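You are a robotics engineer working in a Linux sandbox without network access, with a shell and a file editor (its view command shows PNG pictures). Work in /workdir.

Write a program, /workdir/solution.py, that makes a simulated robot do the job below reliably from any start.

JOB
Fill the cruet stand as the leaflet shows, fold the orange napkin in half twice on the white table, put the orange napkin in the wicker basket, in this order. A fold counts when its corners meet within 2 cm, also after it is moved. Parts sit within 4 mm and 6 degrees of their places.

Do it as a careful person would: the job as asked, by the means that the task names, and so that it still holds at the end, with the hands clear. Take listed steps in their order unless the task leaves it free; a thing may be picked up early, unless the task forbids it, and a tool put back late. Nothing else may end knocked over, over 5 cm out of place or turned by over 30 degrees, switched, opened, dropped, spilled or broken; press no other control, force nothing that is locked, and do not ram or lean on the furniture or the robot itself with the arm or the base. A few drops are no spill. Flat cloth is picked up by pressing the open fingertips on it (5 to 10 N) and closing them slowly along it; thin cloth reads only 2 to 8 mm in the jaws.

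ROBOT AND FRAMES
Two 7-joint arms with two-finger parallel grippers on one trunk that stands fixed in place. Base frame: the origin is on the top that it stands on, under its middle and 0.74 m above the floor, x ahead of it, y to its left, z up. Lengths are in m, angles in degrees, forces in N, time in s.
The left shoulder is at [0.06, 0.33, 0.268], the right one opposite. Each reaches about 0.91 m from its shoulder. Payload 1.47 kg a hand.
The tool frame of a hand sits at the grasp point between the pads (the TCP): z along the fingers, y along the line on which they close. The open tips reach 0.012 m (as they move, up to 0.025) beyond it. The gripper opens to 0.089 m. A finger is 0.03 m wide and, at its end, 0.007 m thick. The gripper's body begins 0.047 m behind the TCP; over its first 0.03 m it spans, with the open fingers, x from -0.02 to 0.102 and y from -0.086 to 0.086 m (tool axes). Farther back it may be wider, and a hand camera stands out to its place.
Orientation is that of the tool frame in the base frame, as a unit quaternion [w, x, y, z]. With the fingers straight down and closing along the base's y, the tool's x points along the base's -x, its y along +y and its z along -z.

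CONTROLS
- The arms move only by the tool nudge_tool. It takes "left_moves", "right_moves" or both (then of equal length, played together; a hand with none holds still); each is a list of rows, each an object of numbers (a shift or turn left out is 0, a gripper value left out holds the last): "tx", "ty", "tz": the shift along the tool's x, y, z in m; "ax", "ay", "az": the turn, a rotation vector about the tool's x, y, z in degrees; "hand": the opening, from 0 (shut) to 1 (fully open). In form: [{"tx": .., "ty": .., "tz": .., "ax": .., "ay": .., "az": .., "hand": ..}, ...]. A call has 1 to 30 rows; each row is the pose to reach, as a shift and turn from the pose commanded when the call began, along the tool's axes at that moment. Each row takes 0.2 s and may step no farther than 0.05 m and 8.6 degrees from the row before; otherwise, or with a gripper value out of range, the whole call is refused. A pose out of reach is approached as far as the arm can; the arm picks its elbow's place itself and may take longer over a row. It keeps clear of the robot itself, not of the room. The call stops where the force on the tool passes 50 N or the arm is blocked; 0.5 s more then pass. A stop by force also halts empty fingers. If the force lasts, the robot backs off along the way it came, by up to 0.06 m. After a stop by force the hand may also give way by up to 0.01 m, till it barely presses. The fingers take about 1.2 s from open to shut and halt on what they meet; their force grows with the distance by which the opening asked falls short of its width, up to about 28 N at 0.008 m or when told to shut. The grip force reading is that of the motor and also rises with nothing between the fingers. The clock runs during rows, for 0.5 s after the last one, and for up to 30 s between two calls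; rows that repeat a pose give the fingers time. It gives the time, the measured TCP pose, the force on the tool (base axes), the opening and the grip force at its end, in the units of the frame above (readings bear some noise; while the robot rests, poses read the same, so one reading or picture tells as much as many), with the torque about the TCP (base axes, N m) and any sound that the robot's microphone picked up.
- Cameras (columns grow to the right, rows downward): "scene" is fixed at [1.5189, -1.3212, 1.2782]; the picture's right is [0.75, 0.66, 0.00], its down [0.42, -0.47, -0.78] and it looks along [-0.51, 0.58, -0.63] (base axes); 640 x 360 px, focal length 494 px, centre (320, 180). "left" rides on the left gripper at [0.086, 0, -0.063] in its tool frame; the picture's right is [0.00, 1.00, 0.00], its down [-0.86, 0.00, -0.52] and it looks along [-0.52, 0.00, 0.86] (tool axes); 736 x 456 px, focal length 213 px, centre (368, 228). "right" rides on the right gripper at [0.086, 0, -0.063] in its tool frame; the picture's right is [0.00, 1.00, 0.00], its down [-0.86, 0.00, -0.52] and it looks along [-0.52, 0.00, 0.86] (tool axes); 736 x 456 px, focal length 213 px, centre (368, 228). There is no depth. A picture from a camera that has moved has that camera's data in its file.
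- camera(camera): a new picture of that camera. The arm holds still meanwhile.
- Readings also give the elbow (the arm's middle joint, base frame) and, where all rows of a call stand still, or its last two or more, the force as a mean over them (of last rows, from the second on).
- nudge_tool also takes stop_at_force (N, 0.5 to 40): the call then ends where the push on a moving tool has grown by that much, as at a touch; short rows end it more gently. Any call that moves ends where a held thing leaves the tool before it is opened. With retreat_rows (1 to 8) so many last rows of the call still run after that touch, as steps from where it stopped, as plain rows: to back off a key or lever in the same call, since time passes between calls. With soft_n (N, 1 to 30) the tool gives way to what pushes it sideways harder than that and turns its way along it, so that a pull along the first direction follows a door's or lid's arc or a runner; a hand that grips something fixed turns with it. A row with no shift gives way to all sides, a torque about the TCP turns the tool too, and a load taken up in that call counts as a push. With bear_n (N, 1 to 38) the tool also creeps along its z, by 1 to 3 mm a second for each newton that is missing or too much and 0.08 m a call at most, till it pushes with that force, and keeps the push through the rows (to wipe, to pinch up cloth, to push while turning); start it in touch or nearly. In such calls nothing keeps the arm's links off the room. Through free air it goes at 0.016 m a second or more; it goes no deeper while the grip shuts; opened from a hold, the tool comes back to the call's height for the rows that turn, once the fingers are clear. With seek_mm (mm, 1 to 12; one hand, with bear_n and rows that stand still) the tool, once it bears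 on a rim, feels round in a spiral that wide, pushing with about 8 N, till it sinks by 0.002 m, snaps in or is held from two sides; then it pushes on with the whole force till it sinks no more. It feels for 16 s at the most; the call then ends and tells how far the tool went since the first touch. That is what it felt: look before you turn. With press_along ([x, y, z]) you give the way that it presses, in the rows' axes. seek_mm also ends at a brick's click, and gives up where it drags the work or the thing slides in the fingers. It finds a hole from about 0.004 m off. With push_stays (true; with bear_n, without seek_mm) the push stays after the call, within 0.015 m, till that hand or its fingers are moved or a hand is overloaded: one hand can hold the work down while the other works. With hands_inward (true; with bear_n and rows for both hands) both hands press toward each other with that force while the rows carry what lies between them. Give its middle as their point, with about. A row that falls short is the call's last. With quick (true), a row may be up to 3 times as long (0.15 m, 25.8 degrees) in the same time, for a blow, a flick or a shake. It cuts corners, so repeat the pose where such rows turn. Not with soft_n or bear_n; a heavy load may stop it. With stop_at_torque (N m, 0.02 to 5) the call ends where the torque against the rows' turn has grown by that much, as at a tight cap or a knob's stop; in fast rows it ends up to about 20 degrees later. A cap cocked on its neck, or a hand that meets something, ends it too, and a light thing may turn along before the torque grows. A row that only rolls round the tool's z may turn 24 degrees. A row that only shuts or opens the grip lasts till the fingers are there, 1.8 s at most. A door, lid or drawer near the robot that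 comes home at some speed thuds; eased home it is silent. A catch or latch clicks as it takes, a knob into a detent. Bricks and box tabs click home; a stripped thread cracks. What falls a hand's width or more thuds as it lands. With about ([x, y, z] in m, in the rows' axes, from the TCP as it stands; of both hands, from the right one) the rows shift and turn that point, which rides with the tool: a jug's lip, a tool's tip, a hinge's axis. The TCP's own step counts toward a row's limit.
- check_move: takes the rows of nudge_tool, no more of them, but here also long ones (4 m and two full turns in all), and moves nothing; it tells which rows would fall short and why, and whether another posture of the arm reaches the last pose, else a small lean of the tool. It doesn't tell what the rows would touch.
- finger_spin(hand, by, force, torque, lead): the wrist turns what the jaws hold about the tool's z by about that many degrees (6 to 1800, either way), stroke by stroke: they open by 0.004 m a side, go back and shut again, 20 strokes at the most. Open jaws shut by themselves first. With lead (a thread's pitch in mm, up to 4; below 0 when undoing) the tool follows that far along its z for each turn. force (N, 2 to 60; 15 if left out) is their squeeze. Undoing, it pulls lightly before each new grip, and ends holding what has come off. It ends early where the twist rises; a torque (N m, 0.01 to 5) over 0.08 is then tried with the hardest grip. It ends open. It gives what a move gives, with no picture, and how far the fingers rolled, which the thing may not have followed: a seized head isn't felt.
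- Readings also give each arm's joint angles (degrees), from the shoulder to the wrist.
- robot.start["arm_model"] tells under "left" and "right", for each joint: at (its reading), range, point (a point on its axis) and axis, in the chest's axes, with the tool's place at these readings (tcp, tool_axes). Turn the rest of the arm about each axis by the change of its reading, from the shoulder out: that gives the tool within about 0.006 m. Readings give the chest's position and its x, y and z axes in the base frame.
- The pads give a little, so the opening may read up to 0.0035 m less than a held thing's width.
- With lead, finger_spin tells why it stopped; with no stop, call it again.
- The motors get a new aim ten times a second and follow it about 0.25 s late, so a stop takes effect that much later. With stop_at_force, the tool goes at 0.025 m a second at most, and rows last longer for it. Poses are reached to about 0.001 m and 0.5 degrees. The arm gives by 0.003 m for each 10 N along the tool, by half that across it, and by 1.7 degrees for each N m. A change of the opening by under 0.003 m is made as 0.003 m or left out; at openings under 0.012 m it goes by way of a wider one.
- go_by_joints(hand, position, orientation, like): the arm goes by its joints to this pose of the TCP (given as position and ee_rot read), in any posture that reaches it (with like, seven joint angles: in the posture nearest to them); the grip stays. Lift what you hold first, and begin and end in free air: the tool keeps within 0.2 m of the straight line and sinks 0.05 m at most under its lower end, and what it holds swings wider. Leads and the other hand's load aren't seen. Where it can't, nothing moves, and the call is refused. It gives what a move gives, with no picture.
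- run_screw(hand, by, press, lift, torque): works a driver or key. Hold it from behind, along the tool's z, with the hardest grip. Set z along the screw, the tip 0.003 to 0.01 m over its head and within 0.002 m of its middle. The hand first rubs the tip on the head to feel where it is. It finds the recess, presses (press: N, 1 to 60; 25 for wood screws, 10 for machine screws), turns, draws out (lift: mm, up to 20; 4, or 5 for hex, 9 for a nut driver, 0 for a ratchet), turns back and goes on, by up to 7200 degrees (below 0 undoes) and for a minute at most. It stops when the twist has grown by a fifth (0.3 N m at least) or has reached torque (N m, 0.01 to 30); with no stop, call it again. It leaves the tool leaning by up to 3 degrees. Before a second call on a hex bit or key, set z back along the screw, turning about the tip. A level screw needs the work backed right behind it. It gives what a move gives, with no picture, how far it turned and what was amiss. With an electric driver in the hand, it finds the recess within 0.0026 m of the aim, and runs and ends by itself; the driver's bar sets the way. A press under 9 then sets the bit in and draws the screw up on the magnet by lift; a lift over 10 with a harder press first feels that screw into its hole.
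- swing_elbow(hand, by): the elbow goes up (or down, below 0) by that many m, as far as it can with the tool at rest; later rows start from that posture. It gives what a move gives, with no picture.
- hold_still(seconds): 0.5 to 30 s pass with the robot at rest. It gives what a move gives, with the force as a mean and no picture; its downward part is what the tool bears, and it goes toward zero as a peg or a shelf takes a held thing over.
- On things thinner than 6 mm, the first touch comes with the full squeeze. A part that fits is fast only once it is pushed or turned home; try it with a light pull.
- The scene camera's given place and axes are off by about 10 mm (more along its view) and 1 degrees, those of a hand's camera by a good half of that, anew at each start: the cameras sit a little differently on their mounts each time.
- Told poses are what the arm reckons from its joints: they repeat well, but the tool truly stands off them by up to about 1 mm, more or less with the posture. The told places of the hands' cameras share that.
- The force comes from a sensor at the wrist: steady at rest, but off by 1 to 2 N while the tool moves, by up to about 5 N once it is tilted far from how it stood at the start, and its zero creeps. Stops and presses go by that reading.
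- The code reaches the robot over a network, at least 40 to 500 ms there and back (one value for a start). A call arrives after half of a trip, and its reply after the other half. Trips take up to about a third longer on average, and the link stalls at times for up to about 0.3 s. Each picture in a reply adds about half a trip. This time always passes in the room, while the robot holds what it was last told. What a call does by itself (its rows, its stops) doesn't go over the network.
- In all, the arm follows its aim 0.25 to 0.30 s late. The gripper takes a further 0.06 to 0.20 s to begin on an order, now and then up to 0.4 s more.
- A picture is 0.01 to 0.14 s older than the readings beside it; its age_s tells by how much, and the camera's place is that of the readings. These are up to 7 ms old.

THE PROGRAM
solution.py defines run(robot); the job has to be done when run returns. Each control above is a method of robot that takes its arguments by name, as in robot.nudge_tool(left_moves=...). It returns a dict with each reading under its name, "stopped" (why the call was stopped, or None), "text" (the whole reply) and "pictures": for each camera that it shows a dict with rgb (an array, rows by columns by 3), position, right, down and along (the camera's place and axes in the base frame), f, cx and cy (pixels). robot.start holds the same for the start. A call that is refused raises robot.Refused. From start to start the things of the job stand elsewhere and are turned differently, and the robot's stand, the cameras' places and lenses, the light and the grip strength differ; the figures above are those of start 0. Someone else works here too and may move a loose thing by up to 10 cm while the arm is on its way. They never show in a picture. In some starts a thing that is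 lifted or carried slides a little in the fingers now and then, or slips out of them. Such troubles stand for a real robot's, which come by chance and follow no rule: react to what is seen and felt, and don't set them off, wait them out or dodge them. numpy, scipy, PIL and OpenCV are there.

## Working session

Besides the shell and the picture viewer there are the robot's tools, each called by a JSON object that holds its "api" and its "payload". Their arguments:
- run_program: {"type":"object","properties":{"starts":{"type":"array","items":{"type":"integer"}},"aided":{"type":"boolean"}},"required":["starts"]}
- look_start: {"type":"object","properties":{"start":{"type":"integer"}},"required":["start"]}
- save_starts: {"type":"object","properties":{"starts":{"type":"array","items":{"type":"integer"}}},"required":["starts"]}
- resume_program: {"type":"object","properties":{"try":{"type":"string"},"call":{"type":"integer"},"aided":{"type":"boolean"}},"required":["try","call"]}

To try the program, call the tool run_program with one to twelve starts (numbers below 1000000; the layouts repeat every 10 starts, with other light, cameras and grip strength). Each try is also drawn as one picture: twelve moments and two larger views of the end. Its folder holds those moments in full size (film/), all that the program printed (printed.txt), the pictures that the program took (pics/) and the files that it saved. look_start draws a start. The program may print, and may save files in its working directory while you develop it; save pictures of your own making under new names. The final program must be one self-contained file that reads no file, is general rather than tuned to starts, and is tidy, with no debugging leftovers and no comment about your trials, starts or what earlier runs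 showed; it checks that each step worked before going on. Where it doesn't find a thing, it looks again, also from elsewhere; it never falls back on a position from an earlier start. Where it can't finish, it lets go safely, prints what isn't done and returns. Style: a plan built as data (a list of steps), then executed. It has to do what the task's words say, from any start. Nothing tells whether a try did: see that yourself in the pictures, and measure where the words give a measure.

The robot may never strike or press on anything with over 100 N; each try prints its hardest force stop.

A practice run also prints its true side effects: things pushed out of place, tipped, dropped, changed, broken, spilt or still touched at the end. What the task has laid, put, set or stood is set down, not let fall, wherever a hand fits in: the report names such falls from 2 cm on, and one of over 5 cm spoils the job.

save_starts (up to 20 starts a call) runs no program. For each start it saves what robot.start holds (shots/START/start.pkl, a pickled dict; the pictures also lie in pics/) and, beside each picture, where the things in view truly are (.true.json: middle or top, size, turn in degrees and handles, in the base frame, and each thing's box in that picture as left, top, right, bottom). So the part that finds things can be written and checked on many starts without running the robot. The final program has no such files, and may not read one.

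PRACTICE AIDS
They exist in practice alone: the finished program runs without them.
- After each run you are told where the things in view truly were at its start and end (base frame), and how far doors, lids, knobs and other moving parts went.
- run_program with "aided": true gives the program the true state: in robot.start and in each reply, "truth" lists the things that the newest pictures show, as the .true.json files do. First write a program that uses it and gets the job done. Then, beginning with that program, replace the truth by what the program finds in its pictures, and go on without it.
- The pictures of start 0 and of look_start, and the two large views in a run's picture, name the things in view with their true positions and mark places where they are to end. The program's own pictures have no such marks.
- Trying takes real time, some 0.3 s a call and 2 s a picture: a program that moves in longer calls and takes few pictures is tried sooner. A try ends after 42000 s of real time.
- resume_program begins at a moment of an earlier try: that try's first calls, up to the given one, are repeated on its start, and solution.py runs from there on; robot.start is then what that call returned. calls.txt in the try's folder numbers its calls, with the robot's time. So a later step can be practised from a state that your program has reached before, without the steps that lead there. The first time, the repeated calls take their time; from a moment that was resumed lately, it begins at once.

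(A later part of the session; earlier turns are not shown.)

{"api": "run_program", "payload": {"starts": [2,12,22,32,10,20,8,9,1,3,4,5], "aided": true}}

```text
start 2: the program ran to its end; ended at 68 s after 28 calls; force stops 0; side effects: none; picture: runs/024_start2/film.png
truly, at the start (base frame, m): cruet stand middle [0.485, -0.249, 0.082], turned 91.0 degrees; table oil bottle middle [0.639, -0.441, 0.068], turned 93.0 degrees; green sauce bottle middle [0.729, -0.436, 0.068], turned 93.0 degrees; table vinegar bottle middle [0.549, -0.446, 0.068], turned 93.0 degrees; table salt shaker middle [0.608, -0.518, 0.037], turned 93.0 degrees; table pepper shaker middle [0.748, -0.51, 0.037], turned 93.0 degrees; table paprika shaker middle [0.538, -0.521, 0.037], turned 93.0 degrees; toothpick holder middle [0.678, -0.514, 0.037], turned 93.0 degrees; orange napkin middle [0.619, 0.246, 0.0], its own corners [[0.805, 0.078, 0.001], [0.784, 0.421, 0.001], [0.442, 0.407, 0.001], [0.463, 0.064, 0.001]], 100% lying open; white table top [0.39, -0.125, 0.0], turned 90.0 degrees; wicker basket inside top [0.699, -0.117, 0.004], turned 88.0 degrees; cruet leaflet middle [0.239, -0.46, 0.133], turned 93.0 degrees; wicker basket middle [0.699, -0.117, 0.019], turned 88.0 degrees
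truly, at the end (base frame, m): cruet stand middle [0.485, -0.249, 0.082], turned 91.0 degrees; table oil bottle middle [0.639, -0.441, 0.068], turned 93.0 degrees; green sauce bottle middle [0.729, -0.436, 0.068], turned 93.0 degrees; table vinegar bottle middle [0.549, -0.446, 0.068], turned 93.0 degrees; table salt shaker middle [0.608, -0.518, 0.037], turned 93.0 degrees; table pepper shaker middle [0.748, -0.51, 0.037], turned 93.0 degrees; table paprika shaker middle [0.538, -0.521, 0.037], turned 93.0 degrees; toothpick holder middle [0.678, -0.514, 0.037], turned 93.0 degrees; orange napkin middle [0.424, 0.115, 0.005], its own corners [[0.359, -0.063, 0.001], [0.417, 0.243, 0.001], [0.359, 0.291, 0.001], [0.324, -0.043, 0.001]], 49% lying open; white table top [0.39, -0.125, 0.0], turned 90.0 degrees; wicker basket inside top [0.699, -0.117, 0.004], turned 88.0 degrees; wicker basket middle [0.699, -0.117, 0.019], turned 88.0 degrees; burger press plunger middle [0.49, 0.62, 0.302], slid to -0.0 (shut 0.0, open 0.085)
truly, parts that move: burger press plunger slides from 0 (shut) to 85 (open) mm: -0 at the start, -0 to -0 on the way, -0 at the end; salad spinner lid turns from 0 (shut) to 105 (open) degrees: -0 at the start, -0 to -0 on the way, -0 at the end; salad spinner basket turns from 0 (shut) to 360 (open) degrees: -0 at the start, -0 to -0 on the way, -0 at the end
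0.026 -8.5 0 0.043 (0, 8, 0.047, 0.07) 1
f1 it 0 d [154 131 132 131] pull 0.2 0.0024 0.0019
FOLD1 free (-35,20) held (-58,48)

start 12: the program ran to its end; ended at 71 s after 30 calls; force stops 0; side effects: none; picture: runs/024_start12/film.png
truly, at the start (base frame, m): cruet stand middle [0.485, -0.249, 0.082], turned 91.0 degrees; table oil bottle middle [0.639, -0.441, 0.068], turned 93.0 degrees; green sauce bottle middle [0.729, -0.436, 0.068], turned 93.0 degrees; table vinegar bottle middle [0.549, -0.446, 0.068], turned 93.0 degrees; table salt shaker middle [0.608, -0.518, 0.037], turned 93.0 degrees; table pepper shaker middle [0.748, -0.51, 0.037], turned 93.0 degrees; table paprika shaker middle [0.538, -0.521, 0.037], turned 93.0 degrees; toothpick holder middle [0.678, -0.514, 0.037], turned 93.0 degrees; orange napkin middle [0.619, 0.246, 0.0], its own corners [[0.805, 0.078, 0.001], [0.784, 0.421, 0.001], [0.442, 0.407, 0.001], [0.463, 0.064, 0.001]], 100% lying open; white table top [0.39, -0.125, 0.0], turned 90.0 degrees; wicker basket inside top [0.699, -0.117, 0.004], turned 88.0 degrees; cruet leaflet middle [0.239, -0.46, 0.133], turned 93.0 degrees
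truly, at the end (base frame, m): cruet stand middle [0.485, -0.249, 0.082], turned 91.0 degrees; table oil bottle middle [0.639, -0.441, 0.068], turned 93.0 degrees; green sauce bottle middle [0.729, -0.436, 0.068], turned 93.0 degrees; table vinegar bottle middle [0.549, -0.446, 0.068], turned 93.0 degrees; table salt shaker middle [0.608, -0.518, 0.037], turned 93.0 degrees; table pepper shaker middle [0.748, -0.51, 0.037], turned 93.0 degrees; table paprika shaker middle [0.538, -0.521, 0.037], turned 93.0 degrees; toothpick holder middle [0.678, -0.514, 0.037], turned 93.0 degrees; orange napkin middle [0.426, 0.12, 0.003], its own corners [[0.355, -0.057, 0.001], [0.364, 0.287, 0.001], [0.36, 0.3, 0.001], [0.322, -0.04, 0.001]], 54% lying open; white table top [0.39, -0.125, 0.0], turned 90.0 degrees; wicker basket inside top [0.699, -0.117, 0.004], turned 88.0 degrees; wicker basket middle [0.699, -0.117, 0.019], turned 88.0 degrees; burger press plunger middle [0.49, 0.62, 0.302], slid to -0.0 (shut 0.0, open 0.085)
truly, parts that move: burger press plunger slides from 0 (shut) to 85 (open) mm: -0 at the start, -0 to -0 on the way, -0 at the end; salad spinner lid turns from 0 (shut) to 105 (open) degrees: -0 at the start, -0 to -0 on the way, -0 at the end; salad spinner basket turns from 0 (shut) to 360 (open) degrees: -0 at the start, -0 to -0 on the way, -0 at the end
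0.016 -8.5 0 0.043 (0.0015, 8, 0.047, 0.09) 1
f1 it 2 d [140 130 132 132] pull 0.1 0.0015 0.0025
FOLD1 free (-33,17) held (-4,13)

start 22: the program ran to its end; ended at 64 s after 31 calls; force stops 0; side effects: none; picture: runs/024_start22/film.png
truly, at the start (base frame, m): cruet stand middle [0.485, -0.249, 0.082], turned 91.0 degrees; table oil bottle middle [0.639, -0.441, 0.068], turned 93.0 degrees; green sauce bottle middle [0.729, -0.436, 0.068], turned 93.0 degrees; table vinegar bottle middle [0.549, -0.446, 0.068], turned 93.0 degrees; table salt shaker middle [0.608, -0.518, 0.037], turned 93.0 degrees; table pepper shaker middle [0.748, -0.51, 0.037], turned 93.0 degrees; table paprika shaker middle [0.538, -0.521, 0.037], turned 93.0 degrees; toothpick holder middle [0.678, -0.514, 0.037], turned 93.0 degrees; orange napkin middle [0.619, 0.246, 0.0], its own corners [[0.805, 0.078, 0.001], [0.784, 0.421, 0.001], [0.442, 0.407, 0.001], [0.463, 0.064, 0.001]], 100% lying open; white table top [0.39, -0.125, 0.0], turned 90.0 degrees; wicker basket inside top [0.699, -0.117, 0.004], turned 88.0 degrees; cruet leaflet middle [0.239, -0.46, 0.133], turned 93.0 degrees
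truly, at the end (base frame, m): cruet stand middle [0.485, -0.249, 0.082], turned 91.0 degrees; table oil bottle middle [0.639, -0.441, 0.068], turned 93.0 degrees; green sauce bottle middle [0.729, -0.436, 0.068], turned 93.0 degrees; table vinegar bottle middle [0.549, -0.446, 0.068], turned 93.0 degrees; table salt shaker middle [0.608, -0.518, 0.037], turned 93.0 degrees; table pepper shaker middle [0.748, -0.51, 0.037], turned 93.0 degrees; table paprika shaker middle [0.538, -0.521, 0.037], turned 93.0 degrees; toothpick holder middle [0.678, -0.514, 0.037], turned 93.0 degrees; orange napkin middle [0.429, 0.099, 0.003], its own corners [[0.36, -0.085, 0.001], [0.399, 0.242, 0.001], [0.36, 0.269, 0.003], [0.357, -0.07, 0.002]], 46% lying open; white table top [0.39, -0.125, 0.0], turned 90.0 degrees; wicker basket inside top [0.699, -0.117, 0.004], turned 88.0 degrees; wicker basket middle [0.699, -0.117, 0.019], turned 88.0 degrees; burger press plunger middle [0.49, 0.62, 0.302], slid to -0.0 (shut 0.0, open 0.085)
truly, parts that move: burger press plunger slides from 0 (shut) to 85 (open) mm: -0 at the start, -0 to -0 on the way, -0 at the end; salad spinner lid turns from 0 (shut) to 105 (open) degrees: -0 at the start, -0 to -0 on the way, -0 at the end; salad spinner basket turns from 0 (shut) to 360 (open) degrees: -0 at the start, -0 to -0 on the way, -0 at the end
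0.026 -8.5 -0.003 0.041 (0, 8, 0.06, 0.07) 1
f1 it 3 d [126 129 119 146] pull 0.1 0.0028 0.0023
FOLD1 free (-3,15) held (-39,27)

start 32: the program ran to its end; ended at 111 s after 46 calls; force stops 0; side effects: none; picture: runs/024_start32/film.png
truly, at the start (base frame, m): cruet stand middle [0.485, -0.249, 0.082], turned 91.0 degrees; table oil bottle middle [0.639, -0.441, 0.068], turned 93.0 degrees; green sauce bottle middle [0.729, -0.436, 0.068], turned 93.0 degrees; table vinegar bottle middle [0.549, -0.446, 0.068], turned 93.0 degrees; table salt shaker middle [0.608, -0.518, 0.037], turned 93.0 degrees; table pepper shaker middle [0.748, -0.51, 0.037], turned 93.0 degrees; table paprika shaker middle [0.538, -0.521, 0.037], turned 93.0 degrees; toothpick holder middle [0.678, -0.514, 0.037], turned 93.0 degrees; orange napkin middle [0.619, 0.246, 0.0], its own corners [[0.805, 0.078, 0.001], [0.784, 0.421, 0.001], [0.442, 0.407, 0.001], [0.463, 0.064, 0.001]], 100% lying open; white table top [0.39, -0.125, 0.0], turned 90.0 degrees; wicker basket inside top [0.699, -0.117, 0.004], turned 88.0 degrees; cruet leaflet middle [0.239, -0.46, 0.133], turned 93.0 degrees; brown cruet tray middle [0.641, -0.474, 0.006], turned 93.0 degrees
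truly, at the end (base frame, m): cruet stand middle [0.485, -0.249, 0.082], turned 91.0 degrees; table oil bottle middle [0.639, -0.441, 0.068], turned 93.0 degrees; green sauce bottle middle [0.729, -0.436, 0.068], turned 93.0 degrees; table vinegar bottle middle [0.549, -0.446, 0.068], turned 93.0 degrees; table salt shaker middle [0.608, -0.518, 0.037], turned 93.0 degrees; table pepper shaker middle [0.748, -0.51, 0.037], turned 93.0 degrees; table paprika shaker middle [0.538, -0.521, 0.037], turned 93.0 degrees; toothpick holder middle [0.678, -0.514, 0.037], turned 93.0 degrees; orange napkin middle [0.434, 0.021, 0.006], its own corners [[0.369, -0.095, 0.001], [0.345, 0.077, 0.004], [0.372, -0.082, 0.003], [0.36, -0.079, 0.002]], 31% lying open; white table top [0.39, -0.125, 0.0], turned 90.0 degrees; wicker basket inside top [0.699, -0.117, 0.004], turned 88.0 degrees; wicker basket middle [0.699, -0.117, 0.019], turned 88.0 degrees; cruet leaflet middle [0.239, -0.46, 0.133], turned 93.0 degrees; brown cruet tray middle [0.641, -0.474, 0.006], turned 93.0 degrees
truly, parts that move: burger press plunger slides from 0 (shut) to 85 (open) mm: -0 at the start, -0 to -0 on the way, -0 at the end; salad spinner lid turns from 0 (shut) to 105 (open) degrees: -0 at the start, -0 to -0 on the way, -0 at the end; salad spinner basket turns from 0 (shut) to 360 (open) degrees: -0 at the start, -0 to -0 on the way, -0 at the end
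0.026 -8.5 0.003 0.045 (0.0015, 8, 0.06, 0.09) 1
f1 it 0 d [126 129 126 134] pull 0.5 0.0024 0.0044
FOLD1 free (-7,11) held (6,10)
f2 left it 0 t 1.4 o 0.0024
FOLD2 (-9,16) (3,13) (-24,172) max 173 z 37

start 10: the program ran to its end; ended at 164 s after 75 calls; force stops 0; side effects: none; picture: runs/024_start10/film.png
truly, at the start (base frame, m): cruet stand middle [0.485, -0.145, 0.082], turned 90.0 degrees; table oil bottle middle [0.676, -0.338, 0.068], turned 81.0 degrees; green sauce bottle middle [0.765, -0.353, 0.068], turned 81.0 degrees; table vinegar bottle middle [0.587, -0.323, 0.068], turned 81.0 degrees; table salt shaker middle [0.629, -0.406, 0.037], turned 81.0 degrees; table pepper shaker middle [0.767, -0.429, 0.037], turned 81.0 degrees; table paprika shaker middle [0.56, -0.394, 0.037], turned 81.0 degrees; toothpick holder middle [0.698, -0.418, 0.037], turned 81.0 degrees; orange napkin middle [0.663, 0.375, 0.0], its own corners [[0.838, 0.196, 0.001], [0.839, 0.54, 0.001], [0.497, 0.547, 0.001], [0.496, 0.203, 0.001]], 100% lying open; white table top [0.39, -0.025, 0.0], turned 90.0 degrees; wicker basket inside top [0.7, 0.006, 0.004], turned 94.0 degrees; cruet leaflet middle [0.229, -0.368, 0.133], turned 86.0 degrees; wicker basket middle [0.7, 0.006, 0.019], turned 94.0 degrees
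truly, at the end (base frame, m): cruet stand middle [0.485, -0.145, 0.082], turned 90.0 degrees; table oil bottle middle [0.676, -0.338, 0.068], turned 81.0 degrees; green sauce bottle middle [0.765, -0.353, 0.068], turned 81.0 degrees; table vinegar bottle middle [0.587, -0.323, 0.068], turned 81.0 degrees; table salt shaker middle [0.629, -0.406, 0.037], turned 81.0 degrees; table pepper shaker middle [0.767, -0.429, 0.037], turned 81.0 degrees; table paprika shaker middle [0.56, -0.394, 0.037], turned 81.0 degrees; toothpick holder middle [0.698, -0.418, 0.037], turned 81.0 degrees; orange napkin middle [0.692, 0.005, 0.01], its own corners [[0.763, 0.106, 0.005], [0.763, 0.071, 0.008], [0.76, 0.09, 0.007], [0.761, 0.101, 0.006]], 24% lying open; white table top [0.39, -0.025, 0.0], turned 90.0 degrees; wicker basket inside top [0.7, 0.006, 0.004], turned 94.0 degrees; wicker basket middle [0.7, 0.006, 0.019], turned 94.0 degrees; cruet leaflet middle [0.229, -0.368, 0.133], turned 86.0 degrees; brown cruet tray middle [0.671, -0.37, 0.006], turned 81.0 degrees
truly, parts that move: burger press plunger slides from 0 (shut) to 85 (open) mm: -0 at the start, -0 to -0 on the way, -0 at the end; salad spinner lid turns from 0 (shut) to 105 (open) degrees: -0 at the start, -0 to -0 on the way, -0 at the end; salad spinner basket turns from 0 (shut) to 360 (open) degrees: -0 at the start, -0 to -0 on the way, -0 at the end
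0.021 -8.5 0 0.043 (0, 8, 0.037, 0.07) 1
f1 it 0 d [129 131 130 131] pull 0.1 0.0027 0.0027
FOLD1 free (-2,-2) held (-4,-2)
f2 left it 0 t 1.6 o 0.0047
FOLD2 (-3,-2) (-1,-1) (3,5) max 9 z 39
SLID (3,2) (0,1) (-4,-6) max 10 z 39
c z 0.0019 o 0.0035 moved (-20,14) (-21,14) (-20,13) (-13,0)
 rim (2,-2) (1,-8) (6,-28) max 28 z 97
 over (-3,-2) (-4,-10,-7) (-1,-30,-12) max 32 z 96
 down (-1,-5) (-2,-17) (1,-37) max 37 z 43
 o 0.0035
BASKET (-2,-5) (-3,-16) (0,-35) max 35 z 36
 open 0.24 centre (0,4)

start 20: the program ran to its end; ended at 70 s after 32 calls; force stops 0; side effects: none; picture: runs/024_start20/film.png
truly, at the start (base frame, m): cruet stand middle [0.485, -0.145, 0.082], turned 90.0 degrees; table oil bottle middle [0.676, -0.338, 0.068], turned 81.0 degrees; green sauce bottle middle [0.765, -0.353, 0.068], turned 81.0 degrees; table vinegar bottle middle [0.587, -0.323, 0.068], turned 81.0 degrees; table salt shaker middle [0.629, -0.406, 0.037], turned 81.0 degrees; table pepper shaker middle [0.767, -0.429, 0.037], turned 81.0 degrees; table paprika shaker middle [0.56, -0.394, 0.037], turned 81.0 degrees; toothpick holder middle [0.698, -0.418, 0.037], turned 81.0 degrees; orange napkin middle [0.663, 0.375, 0.0], its own corners [[0.838, 0.196, 0.001], [0.839, 0.54, 0.001], [0.497, 0.547, 0.001], [0.496, 0.203, 0.001]], 100% lying open; white table top [0.39, -0.025, 0.0], turned 90.0 degrees; wicker basket inside top [0.7, 0.006, 0.004], turned 94.0 degrees; cruet leaflet middle [0.229, -0.368, 0.133], turned 86.0 degrees
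truly, at the end (base frame, m): cruet stand middle [0.485, -0.145, 0.082], turned 90.0 degrees; table oil bottle middle [0.676, -0.338, 0.068], turned 81.0 degrees; green sauce bottle middle [0.765, -0.353, 0.068], turned 81.0 degrees; table vinegar bottle middle [0.587, -0.323, 0.068], turned 81.0 degrees; table salt shaker middle [0.629, -0.406, 0.037], turned 81.0 degrees; table pepper shaker middle [0.767, -0.429, 0.037], turned 81.0 degrees; table paprika shaker middle [0.56, -0.394, 0.037], turned 81.0 degrees; toothpick holder middle [0.698, -0.418, 0.037], turned 81.0 degrees; orange napkin middle [0.431, 0.204, 0.002], its own corners [[0.366, 0.02, 0.001], [0.343, 0.364, 0.001], [0.354, 0.377, 0.001], [0.356, 0.033, 0.001]], 51% lying open; white table top [0.39, -0.025, 0.0], turned 90.0 degrees; wicker basket inside top [0.7, 0.006, 0.004], turned 94.0 degrees; wicker basket middle [0.7, 0.006, 0.019], turned 94.0 degrees; burger press plunger middle [0.49, 0.72, 0.302], slid to -0.0 (shut 0.0, open 0.085)
truly, parts that move: burger press plunger slides from 0 (shut) to 85 (open) mm: -0 at the start, -0 to -0 on the way, -0 at the end; salad spinner lid turns from 0 (shut) to 105 (open) degrees: -0 at the start, -0 to -0 on the way, -0 at the end; salad spinner basket turns from 0 (shut) to 360 (open) degrees: -0 at the start, -0 to -0 on the way, -0 at the end
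0.016 -8.5 0.003 0.045 (0.0015, 8, 0.037, 0.11) 1
f1 it 2 d [127 129 131 134] pull 0.0 0.0019 0.0041
FOLD1 free (-10,13) held (11,13)

start 8: the program ran to its end; ended at 75 s after 30 calls; force stops 0; side effects: none; picture: runs/024_start8/film.png
truly, at the start (base frame, m): cruet stand middle [0.472, -0.242, 0.082], turned 89.0 degrees; table oil bottle middle [0.676, -0.435, 0.068], turned 96.0 degrees; green sauce bottle middle [0.765, -0.425, 0.068], turned 96.0 degrees; table vinegar bottle middle [0.586, -0.445, 0.068], turned 96.0 degrees; table salt shaker middle [0.649, -0.514, 0.037], turned 96.0 degrees; table pepper shaker middle [0.788, -0.498, 0.037], turned 96.0 degrees; table paprika shaker middle [0.58, -0.521, 0.037], turned 96.0 degrees; toothpick holder middle [0.719, -0.506, 0.037], turned 96.0 degrees; orange napkin middle [0.638, 0.286, 0.0], its own corners [[0.808, 0.102, 0.001], [0.818, 0.445, 0.001], [0.477, 0.463, 0.001], [0.466, 0.119, 0.001]], 100% lying open; white table top [0.39, -0.125, 0.0], turned 90.0 degrees; wicker basket inside top [0.697, -0.11, 0.004], turned 100.0 degrees; cruet leaflet middle [0.269, -0.472, 0.133], turned 95.0 degrees; wicker basket middle [0.697, -0.11, 0.019], turned 100.0 degrees
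truly, at the end (base frame, m): cruet stand middle [0.472, -0.242, 0.082], turned 89.0 degrees; table oil bottle middle [0.676, -0.435, 0.068], turned 96.0 degrees; green sauce bottle middle [0.765, -0.425, 0.068], turned 96.0 degrees; table vinegar bottle middle [0.586, -0.445, 0.068], turned 96.0 degrees; table salt shaker middle [0.649, -0.514, 0.037], turned 96.0 degrees; table pepper shaker middle [0.788, -0.498, 0.037], turned 96.0 degrees; table paprika shaker middle [0.58, -0.521, 0.037], turned 96.0 degrees; toothpick holder middle [0.719, -0.506, 0.037], turned 96.0 degrees; orange napkin middle [0.434, 0.109, 0.003], its own corners [[0.372, -0.059, 0.002], [0.361, 0.281, 0.001], [0.354, 0.276, 0.001], [0.359, -0.066, 0.014]], 50% lying open; white table top [0.39, -0.125, 0.0], turned 90.0 degrees; wicker basket inside top [0.697, -0.11, 0.004], turned 100.0 degrees; wicker basket middle [0.697, -0.11, 0.019], turned 100.0 degrees; burger press plunger middle [0.49, 0.62, 0.302], slid to -0.0 (shut 0.0, open 0.085)
truly, parts that move: burger press plunger slides from 0 (shut) to 85 (open) mm: -0 at the start, -0 to -0 on the way, -0 at the end; salad spinner lid turns from 0 (shut) to 105 (open) degrees: -0 at the start, -0 to -0 on the way, -0 at the end; salad spinner basket turns from 0 (shut) to 360 (open) degrees: -0 at the start, -0 to -0 on the way, -0 at the end
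0.021 -8.5 0 0.041 (0, 10, 0.047, 0.09) 1
f1 it 2 d [129 134 131 131] pull 0.0 0.0027 0.0024
FOLD1 free (-13,-7,12) held (-7,-5)

start 9: the program ran to its end; ended at 154 s after 77 calls; force stops 0; side effects: none; picture: runs/024_start9/film.png
truly, at the start (base frame, m): cruet stand middle [0.464, -0.236, 0.082], turned 92.0 degrees; table oil bottle middle [0.669, -0.44, 0.068], turned 94.0 degrees; green sauce bottle middle [0.759, -0.433, 0.068], turned 94.0 degrees; table vinegar bottle middle [0.579, -0.446, 0.068], turned 94.0 degrees; table salt shaker middle [0.639, -0.517, 0.037], turned 94.0 degrees; table pepper shaker middle [0.779, -0.507, 0.037], turned 94.0 degrees; table paprika shaker middle [0.57, -0.522, 0.037], turned 94.0 degrees; toothpick holder middle [0.709, -0.512, 0.037], turned 94.0 degrees; orange napkin middle [0.611, 0.243, 0.0], its own corners [[0.772, 0.051, 0.001], [0.798, 0.394, 0.001], [0.458, 0.427, 0.001], [0.432, 0.084, 0.001]], 100% lying open; white table top [0.39, -0.125, 0.0], turned 90.0 degrees; wicker basket inside top [0.706, -0.089, 0.004], turned 88.0 degrees; cruet leaflet middle [0.261, -0.465, 0.133], turned 93.0 degrees
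truly, at the end (base frame, m): cruet stand middle [0.464, -0.236, 0.082], turned 92.0 degrees; table oil bottle middle [0.669, -0.44, 0.068], turned 94.0 degrees; green sauce bottle middle [0.759, -0.433, 0.068], turned 94.0 degrees; table vinegar bottle middle [0.579, -0.446, 0.068], turned 94.0 degrees; table salt shaker middle [0.639, -0.517, 0.037], turned 94.0 degrees; table pepper shaker middle [0.779, -0.507, 0.037], turned 94.0 degrees; table paprika shaker middle [0.57, -0.522, 0.037], turned 94.0 degrees; toothpick holder middle [0.709, -0.512, 0.037], turned 94.0 degrees; orange napkin middle [0.714, -0.092, 0.011], its own corners [[0.822, -0.051, 0.005], [0.813, -0.058, 0.023], [0.808, -0.031, 0.005], [0.815, -0.054, 0.006]], 24% lying open; white table top [0.39, -0.125, 0.0], turned 90.0 degrees; wicker basket inside top [0.706, -0.089, 0.004], turned 88.0 degrees; wicker basket middle [0.706, -0.089, 0.019], turned 88.0 degrees; cruet leaflet middle [0.261, -0.465, 0.133], turned 93.0 degrees; brown cruet tray middle [0.671, -0.473, 0.006], turned 94.0 degrees
truly, parts that move: burger press plunger slides from 0 (shut) to 85 (open) mm: -0 at the start, -0 to -0 on the way, -0 at the end; salad spinner lid turns from 0 (shut) to 105 (open) degrees: -0 at the start, -0 to -0 on the way, -0 at the end; salad spinner basket turns from 0 (shut) to 360 (open) degrees: -0 at the start, -0 to -0 on the way, -0 at the end
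0.021 -8.5 -0.002 0.043 (-0.0015, 8, 0.047, 0.07) 1
f1 it 0 d [127 129 125 151] pull 0.9 0.0027 0.0024
FOLD1 free (-1,7) held (-5,19,9)
f2 left it 1 t 1.4 o 0.0048
FOLD2 (-1,9) (-3,-8) (-24,13,16) max 33 z 37
SLID (0,-9) (1,7) (19,-16,17) max 33 z 36
c z 0.0018 o 0.0044 moved (7,-3) (6,-2) (7,-3) (1,-3)
 rim (-4,-6) (-9,13) (0,-5,17) max 26 z 101
 over (-7,-2) (-14,21) (-11,7,18) max 25 z 117
 down (-7,-2) (-15,21) (-10,-4,17) max 30 z 73
 o 0.0044
BASKET (-7,-3) (-14,20) (-9,-7,18) max 32 z 45
 open 0.24 centre (17,-2)

start 1: the program ran to its end; ended at 176 s after 79 calls; force stops 0; side effects: none; picture: runs/024_start1/film.png
truly, at the start (base frame, m): cruet stand middle [0.485, -0.045, 0.082], turned 90.0 degrees; table oil bottle middle [0.684, -0.261, 0.068], turned 88.0 degrees; green sauce bottle middle [0.774, -0.265, 0.068], turned 88.0 degrees; table vinegar bottle middle [0.594, -0.257, 0.068], turned 88.0 degrees; table salt shaker middle [0.646, -0.334, 0.037], turned 88.0 degrees; table pepper shaker middle [0.785, -0.34, 0.037], turned 88.0 degrees; table paprika shaker middle [0.576, -0.331, 0.037], turned 88.0 degrees; toothpick holder middle [0.716, -0.337, 0.037], turned 88.0 degrees; orange napkin middle [0.612, 0.437, 0.0], its own corners [[0.8, 0.272, 0.001], [0.774, 0.615, 0.001], [0.433, 0.595, 0.001], [0.459, 0.252, 0.001]], 100% lying open; white table top [0.39, 0.075, 0.0], turned 90.0 degrees; wicker basket inside top [0.693, 0.087, 0.004], turned 91.0 degrees; cruet leaflet middle [0.27, -0.297, 0.133], turned 90.0 degrees
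truly, at the end (base frame, m): cruet stand middle [0.485, -0.045, 0.082], turned 90.0 degrees; table oil bottle middle [0.684, -0.261, 0.068], turned 88.0 degrees; green sauce bottle middle [0.774, -0.265, 0.068], turned 88.0 degrees; table vinegar bottle middle [0.594, -0.257, 0.068], turned 88.0 degrees; table salt shaker middle [0.646, -0.334, 0.037], turned 88.0 degrees; table pepper shaker middle [0.785, -0.34, 0.037], turned 88.0 degrees; table paprika shaker middle [0.576, -0.331, 0.037], turned 88.0 degrees; toothpick holder middle [0.716, -0.337, 0.037], turned 88.0 degrees; orange napkin middle [0.684, 0.097, 0.013], its own corners [[0.771, 0.171, 0.005], [0.759, 0.159, 0.008], [0.763, 0.176, 0.007], [0.771, 0.174, 0.006]], 23% lying open; white table top [0.39, 0.075, 0.0], turned 90.0 degrees; wicker basket inside top [0.693, 0.087, 0.004], turned 91.0 degrees; wicker basket middle [0.693, 0.087, 0.019], turned 91.0 degrees; cruet leaflet middle [0.27, -0.297, 0.133], turned 90.0 degrees; brown cruet tray middle [0.682, -0.294, 0.006], turned 88.0 degrees
truly, parts that move: burger press plunger slides from 0 (shut) to 85 (open) mm: -0 at the start, -0 to -0 on the way, -0 at the end; salad spinner lid turns from 0 (shut) to 105 (open) degrees: -0 at the start, -0 to -0 on the way, -0 at the end; salad spinner basket turns from 0 (shut) to 360 (open) degrees: -0 at the start, -0 to -0 on the way, -0 at the end
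0.021 -8.5 0.002 0.045 (0, 8, 0.075, 0.07) 1
f1 it 2 d [128 131 129 132] pull 0.2 0.0032 0.0032
FOLD1 free (-2,-2) held (-4,-2)
f2 left it 0 t 1.3 o 0.0046
FOLD2 (-3,-1) (-1,-4) (3,3) max 8 z 38
SLID (3,1) (1,4) (-3,-4) max 9 z 36
c z -0.0000 o 0.0038 moved (3,10) (3,10) (2,9) (0,2)
 rim (1,1) (-4,4) (-9,-10) max 15 z 118
 over (2,1) (-6,3) (-12,-12) max 19 z 121
 down (0,3) (-8,5) (-12,-11) max 18 z 67
 o 0.0038
BASKET (0,3) (-8,5) (-12,-12) max 19 z 47
 open 0.23 centre (-3,10)

start 3: the program ran to its end; ended at 162 s after 77 calls; force stops 0; side effects: none; picture: runs/024_start3/film.png
truly, at the start (base frame, m): cruet stand middle [0.466, 0.052, 0.082], turned 91.0 degrees; table oil bottle middle [0.665, -0.168, 0.068], turned 87.0 degrees; green sauce bottle middle [0.755, -0.174, 0.068], turned 87.0 degrees; table vinegar bottle middle [0.575, -0.163, 0.068], turned 87.0 degrees; table salt shaker middle [0.626, -0.241, 0.037], turned 87.0 degrees; table pepper shaker middle [0.766, -0.249, 0.037], turned 87.0 degrees; table paprika shaker middle [0.556, -0.237, 0.037], turned 87.0 degrees; toothpick holder middle [0.696, -0.245, 0.037], turned 87.0 degrees; orange napkin middle [0.645, 0.561, 0.0], its own corners [[0.838, 0.402, 0.001], [0.802, 0.743, 0.001], [0.461, 0.714, 0.001], [0.497, 0.372, 0.001]], 100% lying open; white table top [0.39, 0.175, 0.0], turned 90.0 degrees; wicker basket inside top [0.71, 0.126, 0.004], turned 93.0 degrees
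truly, at the end (base frame, m): cruet stand middle [0.466, 0.052, 0.082], turned 91.0 degrees; table oil bottle middle [0.665, -0.168, 0.068], turned 87.0 degrees; green sauce bottle middle [0.755, -0.174, 0.068], turned 87.0 degrees; table vinegar bottle middle [0.575, -0.163, 0.068], turned 87.0 degrees; table salt shaker middle [0.626, -0.241, 0.037], turned 87.0 degrees; table pepper shaker middle [0.766, -0.249, 0.037], turned 87.0 degrees; table paprika shaker middle [0.556, -0.237, 0.037], turned 87.0 degrees; toothpick holder middle [0.696, -0.245, 0.037], turned 87.0 degrees; orange napkin middle [0.694, 0.117, 0.013], its own corners [[0.759, 0.21, 0.005], [0.763, 0.196, 0.008], [0.764, 0.196, 0.007], [0.772, 0.194, 0.005]], 22% lying open; white table top [0.39, 0.175, 0.0], turned 90.0 degrees; wicker basket inside top [0.71, 0.126, 0.004], turned 93.0 degrees; wicker basket middle [0.71, 0.126, 0.019], turned 93.0 degrees; cruet leaflet middle [0.258, -0.163, 0.133], turned 97.0 degrees; brown cruet tray middle [0.663, -0.201, 0.006], turned 87.0 degrees
truly, parts that move: burger press plunger slides from 0 (shut) to 85 (open) mm: -0 at the start, -0 to -0 on the way, -0 at the end; salad spinner lid turns from 0 (shut) to 105 (open) degrees: -0 at the start, -0 to -0 on the way, -0 at the end; salad spinner basket turns from 0 (shut) to 360 (open) degrees: -0 at the start, -0 to -0 on the way, -0 at the end
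0.021 -8.5 0 0.043 (0, 6, 0.047, 0.11) 1
f1 it 0 d [128 129 130 132] pull 0.2 0.0027 0.0027
FOLD1 free (-4,-1) held (-3,-2)
f2 left it 0 t 1.4 o 0.0043
FOLD2 (-5,0) (-1,-5) (1,-3) max 7 z 36
SLID (5,1) (1,5) (-1,2) max 6 z 36
c z 0.0023 o 0.0035 moved (-7,11) (-7,11) (-9,10) (-9,10)
 rim (6,-1) (0,1) (-2,2) max 8 z 144
 over (11,-19) (3,-14) (2,-16) max 21 z 143
 down (12,-18) (5,-15) (4,-16) max 21 z 55
 o 0.0035
BASKET (13,-16) (5,-14) (4,-14) max 20 z 39
 open 0.22 centre (-8,-7)

start 4: the program ran to its end; ended at 63 s after 31 calls; force stops 0; side effects: none; picture: runs/024_start4/film.png
truly, at the start (base frame, m): cruet stand middle [0.485, 0.005, 0.082], turned 90.0 degrees; table oil bottle middle [0.636, -0.18, 0.068], turned 98.0 degrees; green sauce bottle middle [0.725, -0.168, 0.068], turned 98.0 degrees; table vinegar bottle middle [0.547, -0.192, 0.068], turned 98.0 degrees; table salt shaker middle [0.611, -0.259, 0.037], turned 98.0 degrees; table pepper shaker middle [0.75, -0.241, 0.037], turned 98.0 degrees; table paprika shaker middle [0.542, -0.269, 0.037], turned 98.0 degrees; toothpick holder middle [0.68, -0.25, 0.037], turned 98.0 degrees; orange napkin middle [0.647, 0.527, 0.0], its own corners [[0.813, 0.339, 0.001], [0.831, 0.683, 0.001], [0.49, 0.707, 0.001], [0.472, 0.363, 0.001]], 100% lying open; white table top [0.39, 0.125, 0.0], turned 90.0 degrees; wicker basket inside top [0.699, 0.159, 0.004], turned 95.0 degrees; cruet leaflet middle [0.252, -0.215, 0.133], turned 87.0 degrees
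truly, at the end (base frame, m): cruet stand middle [0.485, 0.005, 0.082], turned 90.0 degrees; table oil bottle middle [0.636, -0.18, 0.068], turned 98.0 degrees; green sauce bottle middle [0.725, -0.168, 0.068], turned 98.0 degrees; table vinegar bottle middle [0.547, -0.192, 0.068], turned 98.0 degrees; table salt shaker middle [0.611, -0.259, 0.037], turned 98.0 degrees; table pepper shaker middle [0.75, -0.241, 0.037], turned 98.0 degrees; table paprika shaker middle [0.542, -0.269, 0.037], turned 98.0 degrees; toothpick holder middle [0.68, -0.25, 0.037], turned 98.0 degrees; orange napkin middle [0.431, 0.352, 0.002], its own corners [[0.371, 0.165, 0.001], [0.34, 0.508, 0.001], [0.351, 0.524, 0.001], [0.357, 0.181, 0.001]], 52% lying open; white table top [0.39, 0.125, 0.0], turned 90.0 degrees; wicker basket inside top [0.699, 0.159, 0.004], turned 95.0 degrees; wicker basket middle [0.699, 0.159, 0.019], turned 95.0 degrees; burger press plunger middle [0.49, 0.87, 0.302], slid to -0.0 (shut 0.0, open 0.085)
truly, parts that move: burger press plunger slides from 0 (shut) to 85 (open) mm: -0 at the start, -0 to -0 on the way, -0 at the end; salad spinner lid turns from 0 (shut) to 105 (open) degrees: -0 at the start, -0 to -0 on the way, -0 at the end; salad spinner basket turns from 0 (shut) to 360 (open) degrees: -0 at the start, -0 to -0 on the way, -0 at the end
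0.021 -8.5 0.005 0.043 (0, 8, 0.027, 0.09) 1
f1 it 1 d [129 127 126 135] pull 0.2 0.0025 0.0053
FOLD1 free (-14,16) held (11,16)

start 5: the program ran to its end; ended at 165 s after 80 calls; force stops 0; side effects: none; picture: runs/024_start5/film.png
truly, at the start (base frame, m): cruet stand middle [0.485, -0.095, 0.082], turned 90.0 degrees; table oil bottle middle [0.651, -0.292, 0.068], turned 80.0 degrees; green sauce bottle middle [0.739, -0.307, 0.068], turned 80.0 degrees; table vinegar bottle middle [0.562, -0.276, 0.068], turned 80.0 degrees; table salt shaker middle [0.603, -0.36, 0.037], turned 80.0 degrees; table pepper shaker middle [0.741, -0.384, 0.037], turned 80.0 degrees; table paprika shaker middle [0.534, -0.348, 0.037], turned 80.0 degrees; toothpick holder middle [0.672, -0.372, 0.037], turned 80.0 degrees; orange napkin middle [0.665, 0.389, 0.0], its own corners [[0.834, 0.204, 0.001], [0.846, 0.547, 0.001], [0.505, 0.567, 0.001], [0.492, 0.223, 0.001]], 100% lying open; white table top [0.39, 0.025, 0.0], turned 90.0 degrees; wicker basket inside top [0.706, -0.007, 0.004], turned 98.0 degrees; cruet leaflet middle [0.249, -0.325, 0.133], turned 100.0 degrees
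truly, at the end (base frame, m): cruet stand middle [0.485, -0.095, 0.082], turned 90.0 degrees; table oil bottle middle [0.651, -0.292, 0.068], turned 80.0 degrees; green sauce bottle middle [0.739, -0.307, 0.068], turned 80.0 degrees; table vinegar bottle middle [0.562, -0.276, 0.068], turned 80.0 degrees; table salt shaker middle [0.603, -0.36, 0.037], turned 80.0 degrees; table pepper shaker middle [0.741, -0.384, 0.037], turned 80.0 degrees; table paprika shaker middle [0.534, -0.348, 0.037], turned 80.0 degrees; toothpick holder middle [0.672, -0.372, 0.037], turned 80.0 degrees; orange napkin middle [0.694, -0.013, 0.011], its own corners [[0.751, 0.095, 0.005], [0.75, 0.066, 0.008], [0.75, 0.082, 0.007], [0.754, 0.087, 0.006]], 24% lying open; white table top [0.39, 0.025, 0.0], turned 90.0 degrees; wicker basket inside top [0.706, -0.007, 0.004], turned 98.0 degrees; wicker basket middle [0.706, -0.007, 0.019], turned 98.0 degrees; cruet leaflet middle [0.249, -0.325, 0.133], turned 100.0 degrees; brown cruet tray middle [0.645, -0.324, 0.006], turned 80.0 degrees
truly, parts that move: burger press plunger slides from 0 (shut) to 85 (open) mm: -0 at the start, -0 to -0 on the way, -0 at the end; salad spinner lid turns from 0 (shut) to 105 (open) degrees: -0 at the start, -0 to -0 on the way, -0 at the end; salad spinner basket turns from 0 (shut) to 360 (open) degrees: -0 at the start, -0 to -0 on the way, -0 at the end
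0.021 -8.5 0 0.047 (0.003, 8, 0.047, 0.07) 1
f1 it 4 d [128 129 130 132] pull 0.2 0.0029 0.0032
FOLD1 free (-3,-2) held (-3,-2)
f2 left it 0 t 1.4 o 0.0043
FOLD2 (-4,0) (-4,0) (-2,8) max 8 z 39
SLID (4,0) (3,-1) (2,-9) max 9 z 40
c z 0.0012 o 0.0032 moved (-38,21) (-39,23) (-38,21) (-32,11)
 rim (5,-3) (3,-7) (7,-24) max 25 z 105
 over (1,-3) (-4,-6) (-5,-21,-12) max 24 z 105
 down (4,-8) (0,-13) (0,-30) max 30 z 54
 o 0.0029
BASKET (3,-8) (-1,-13) (-1,-29) max 29 z 45
 open 0.24 centre (-6,-2)
```

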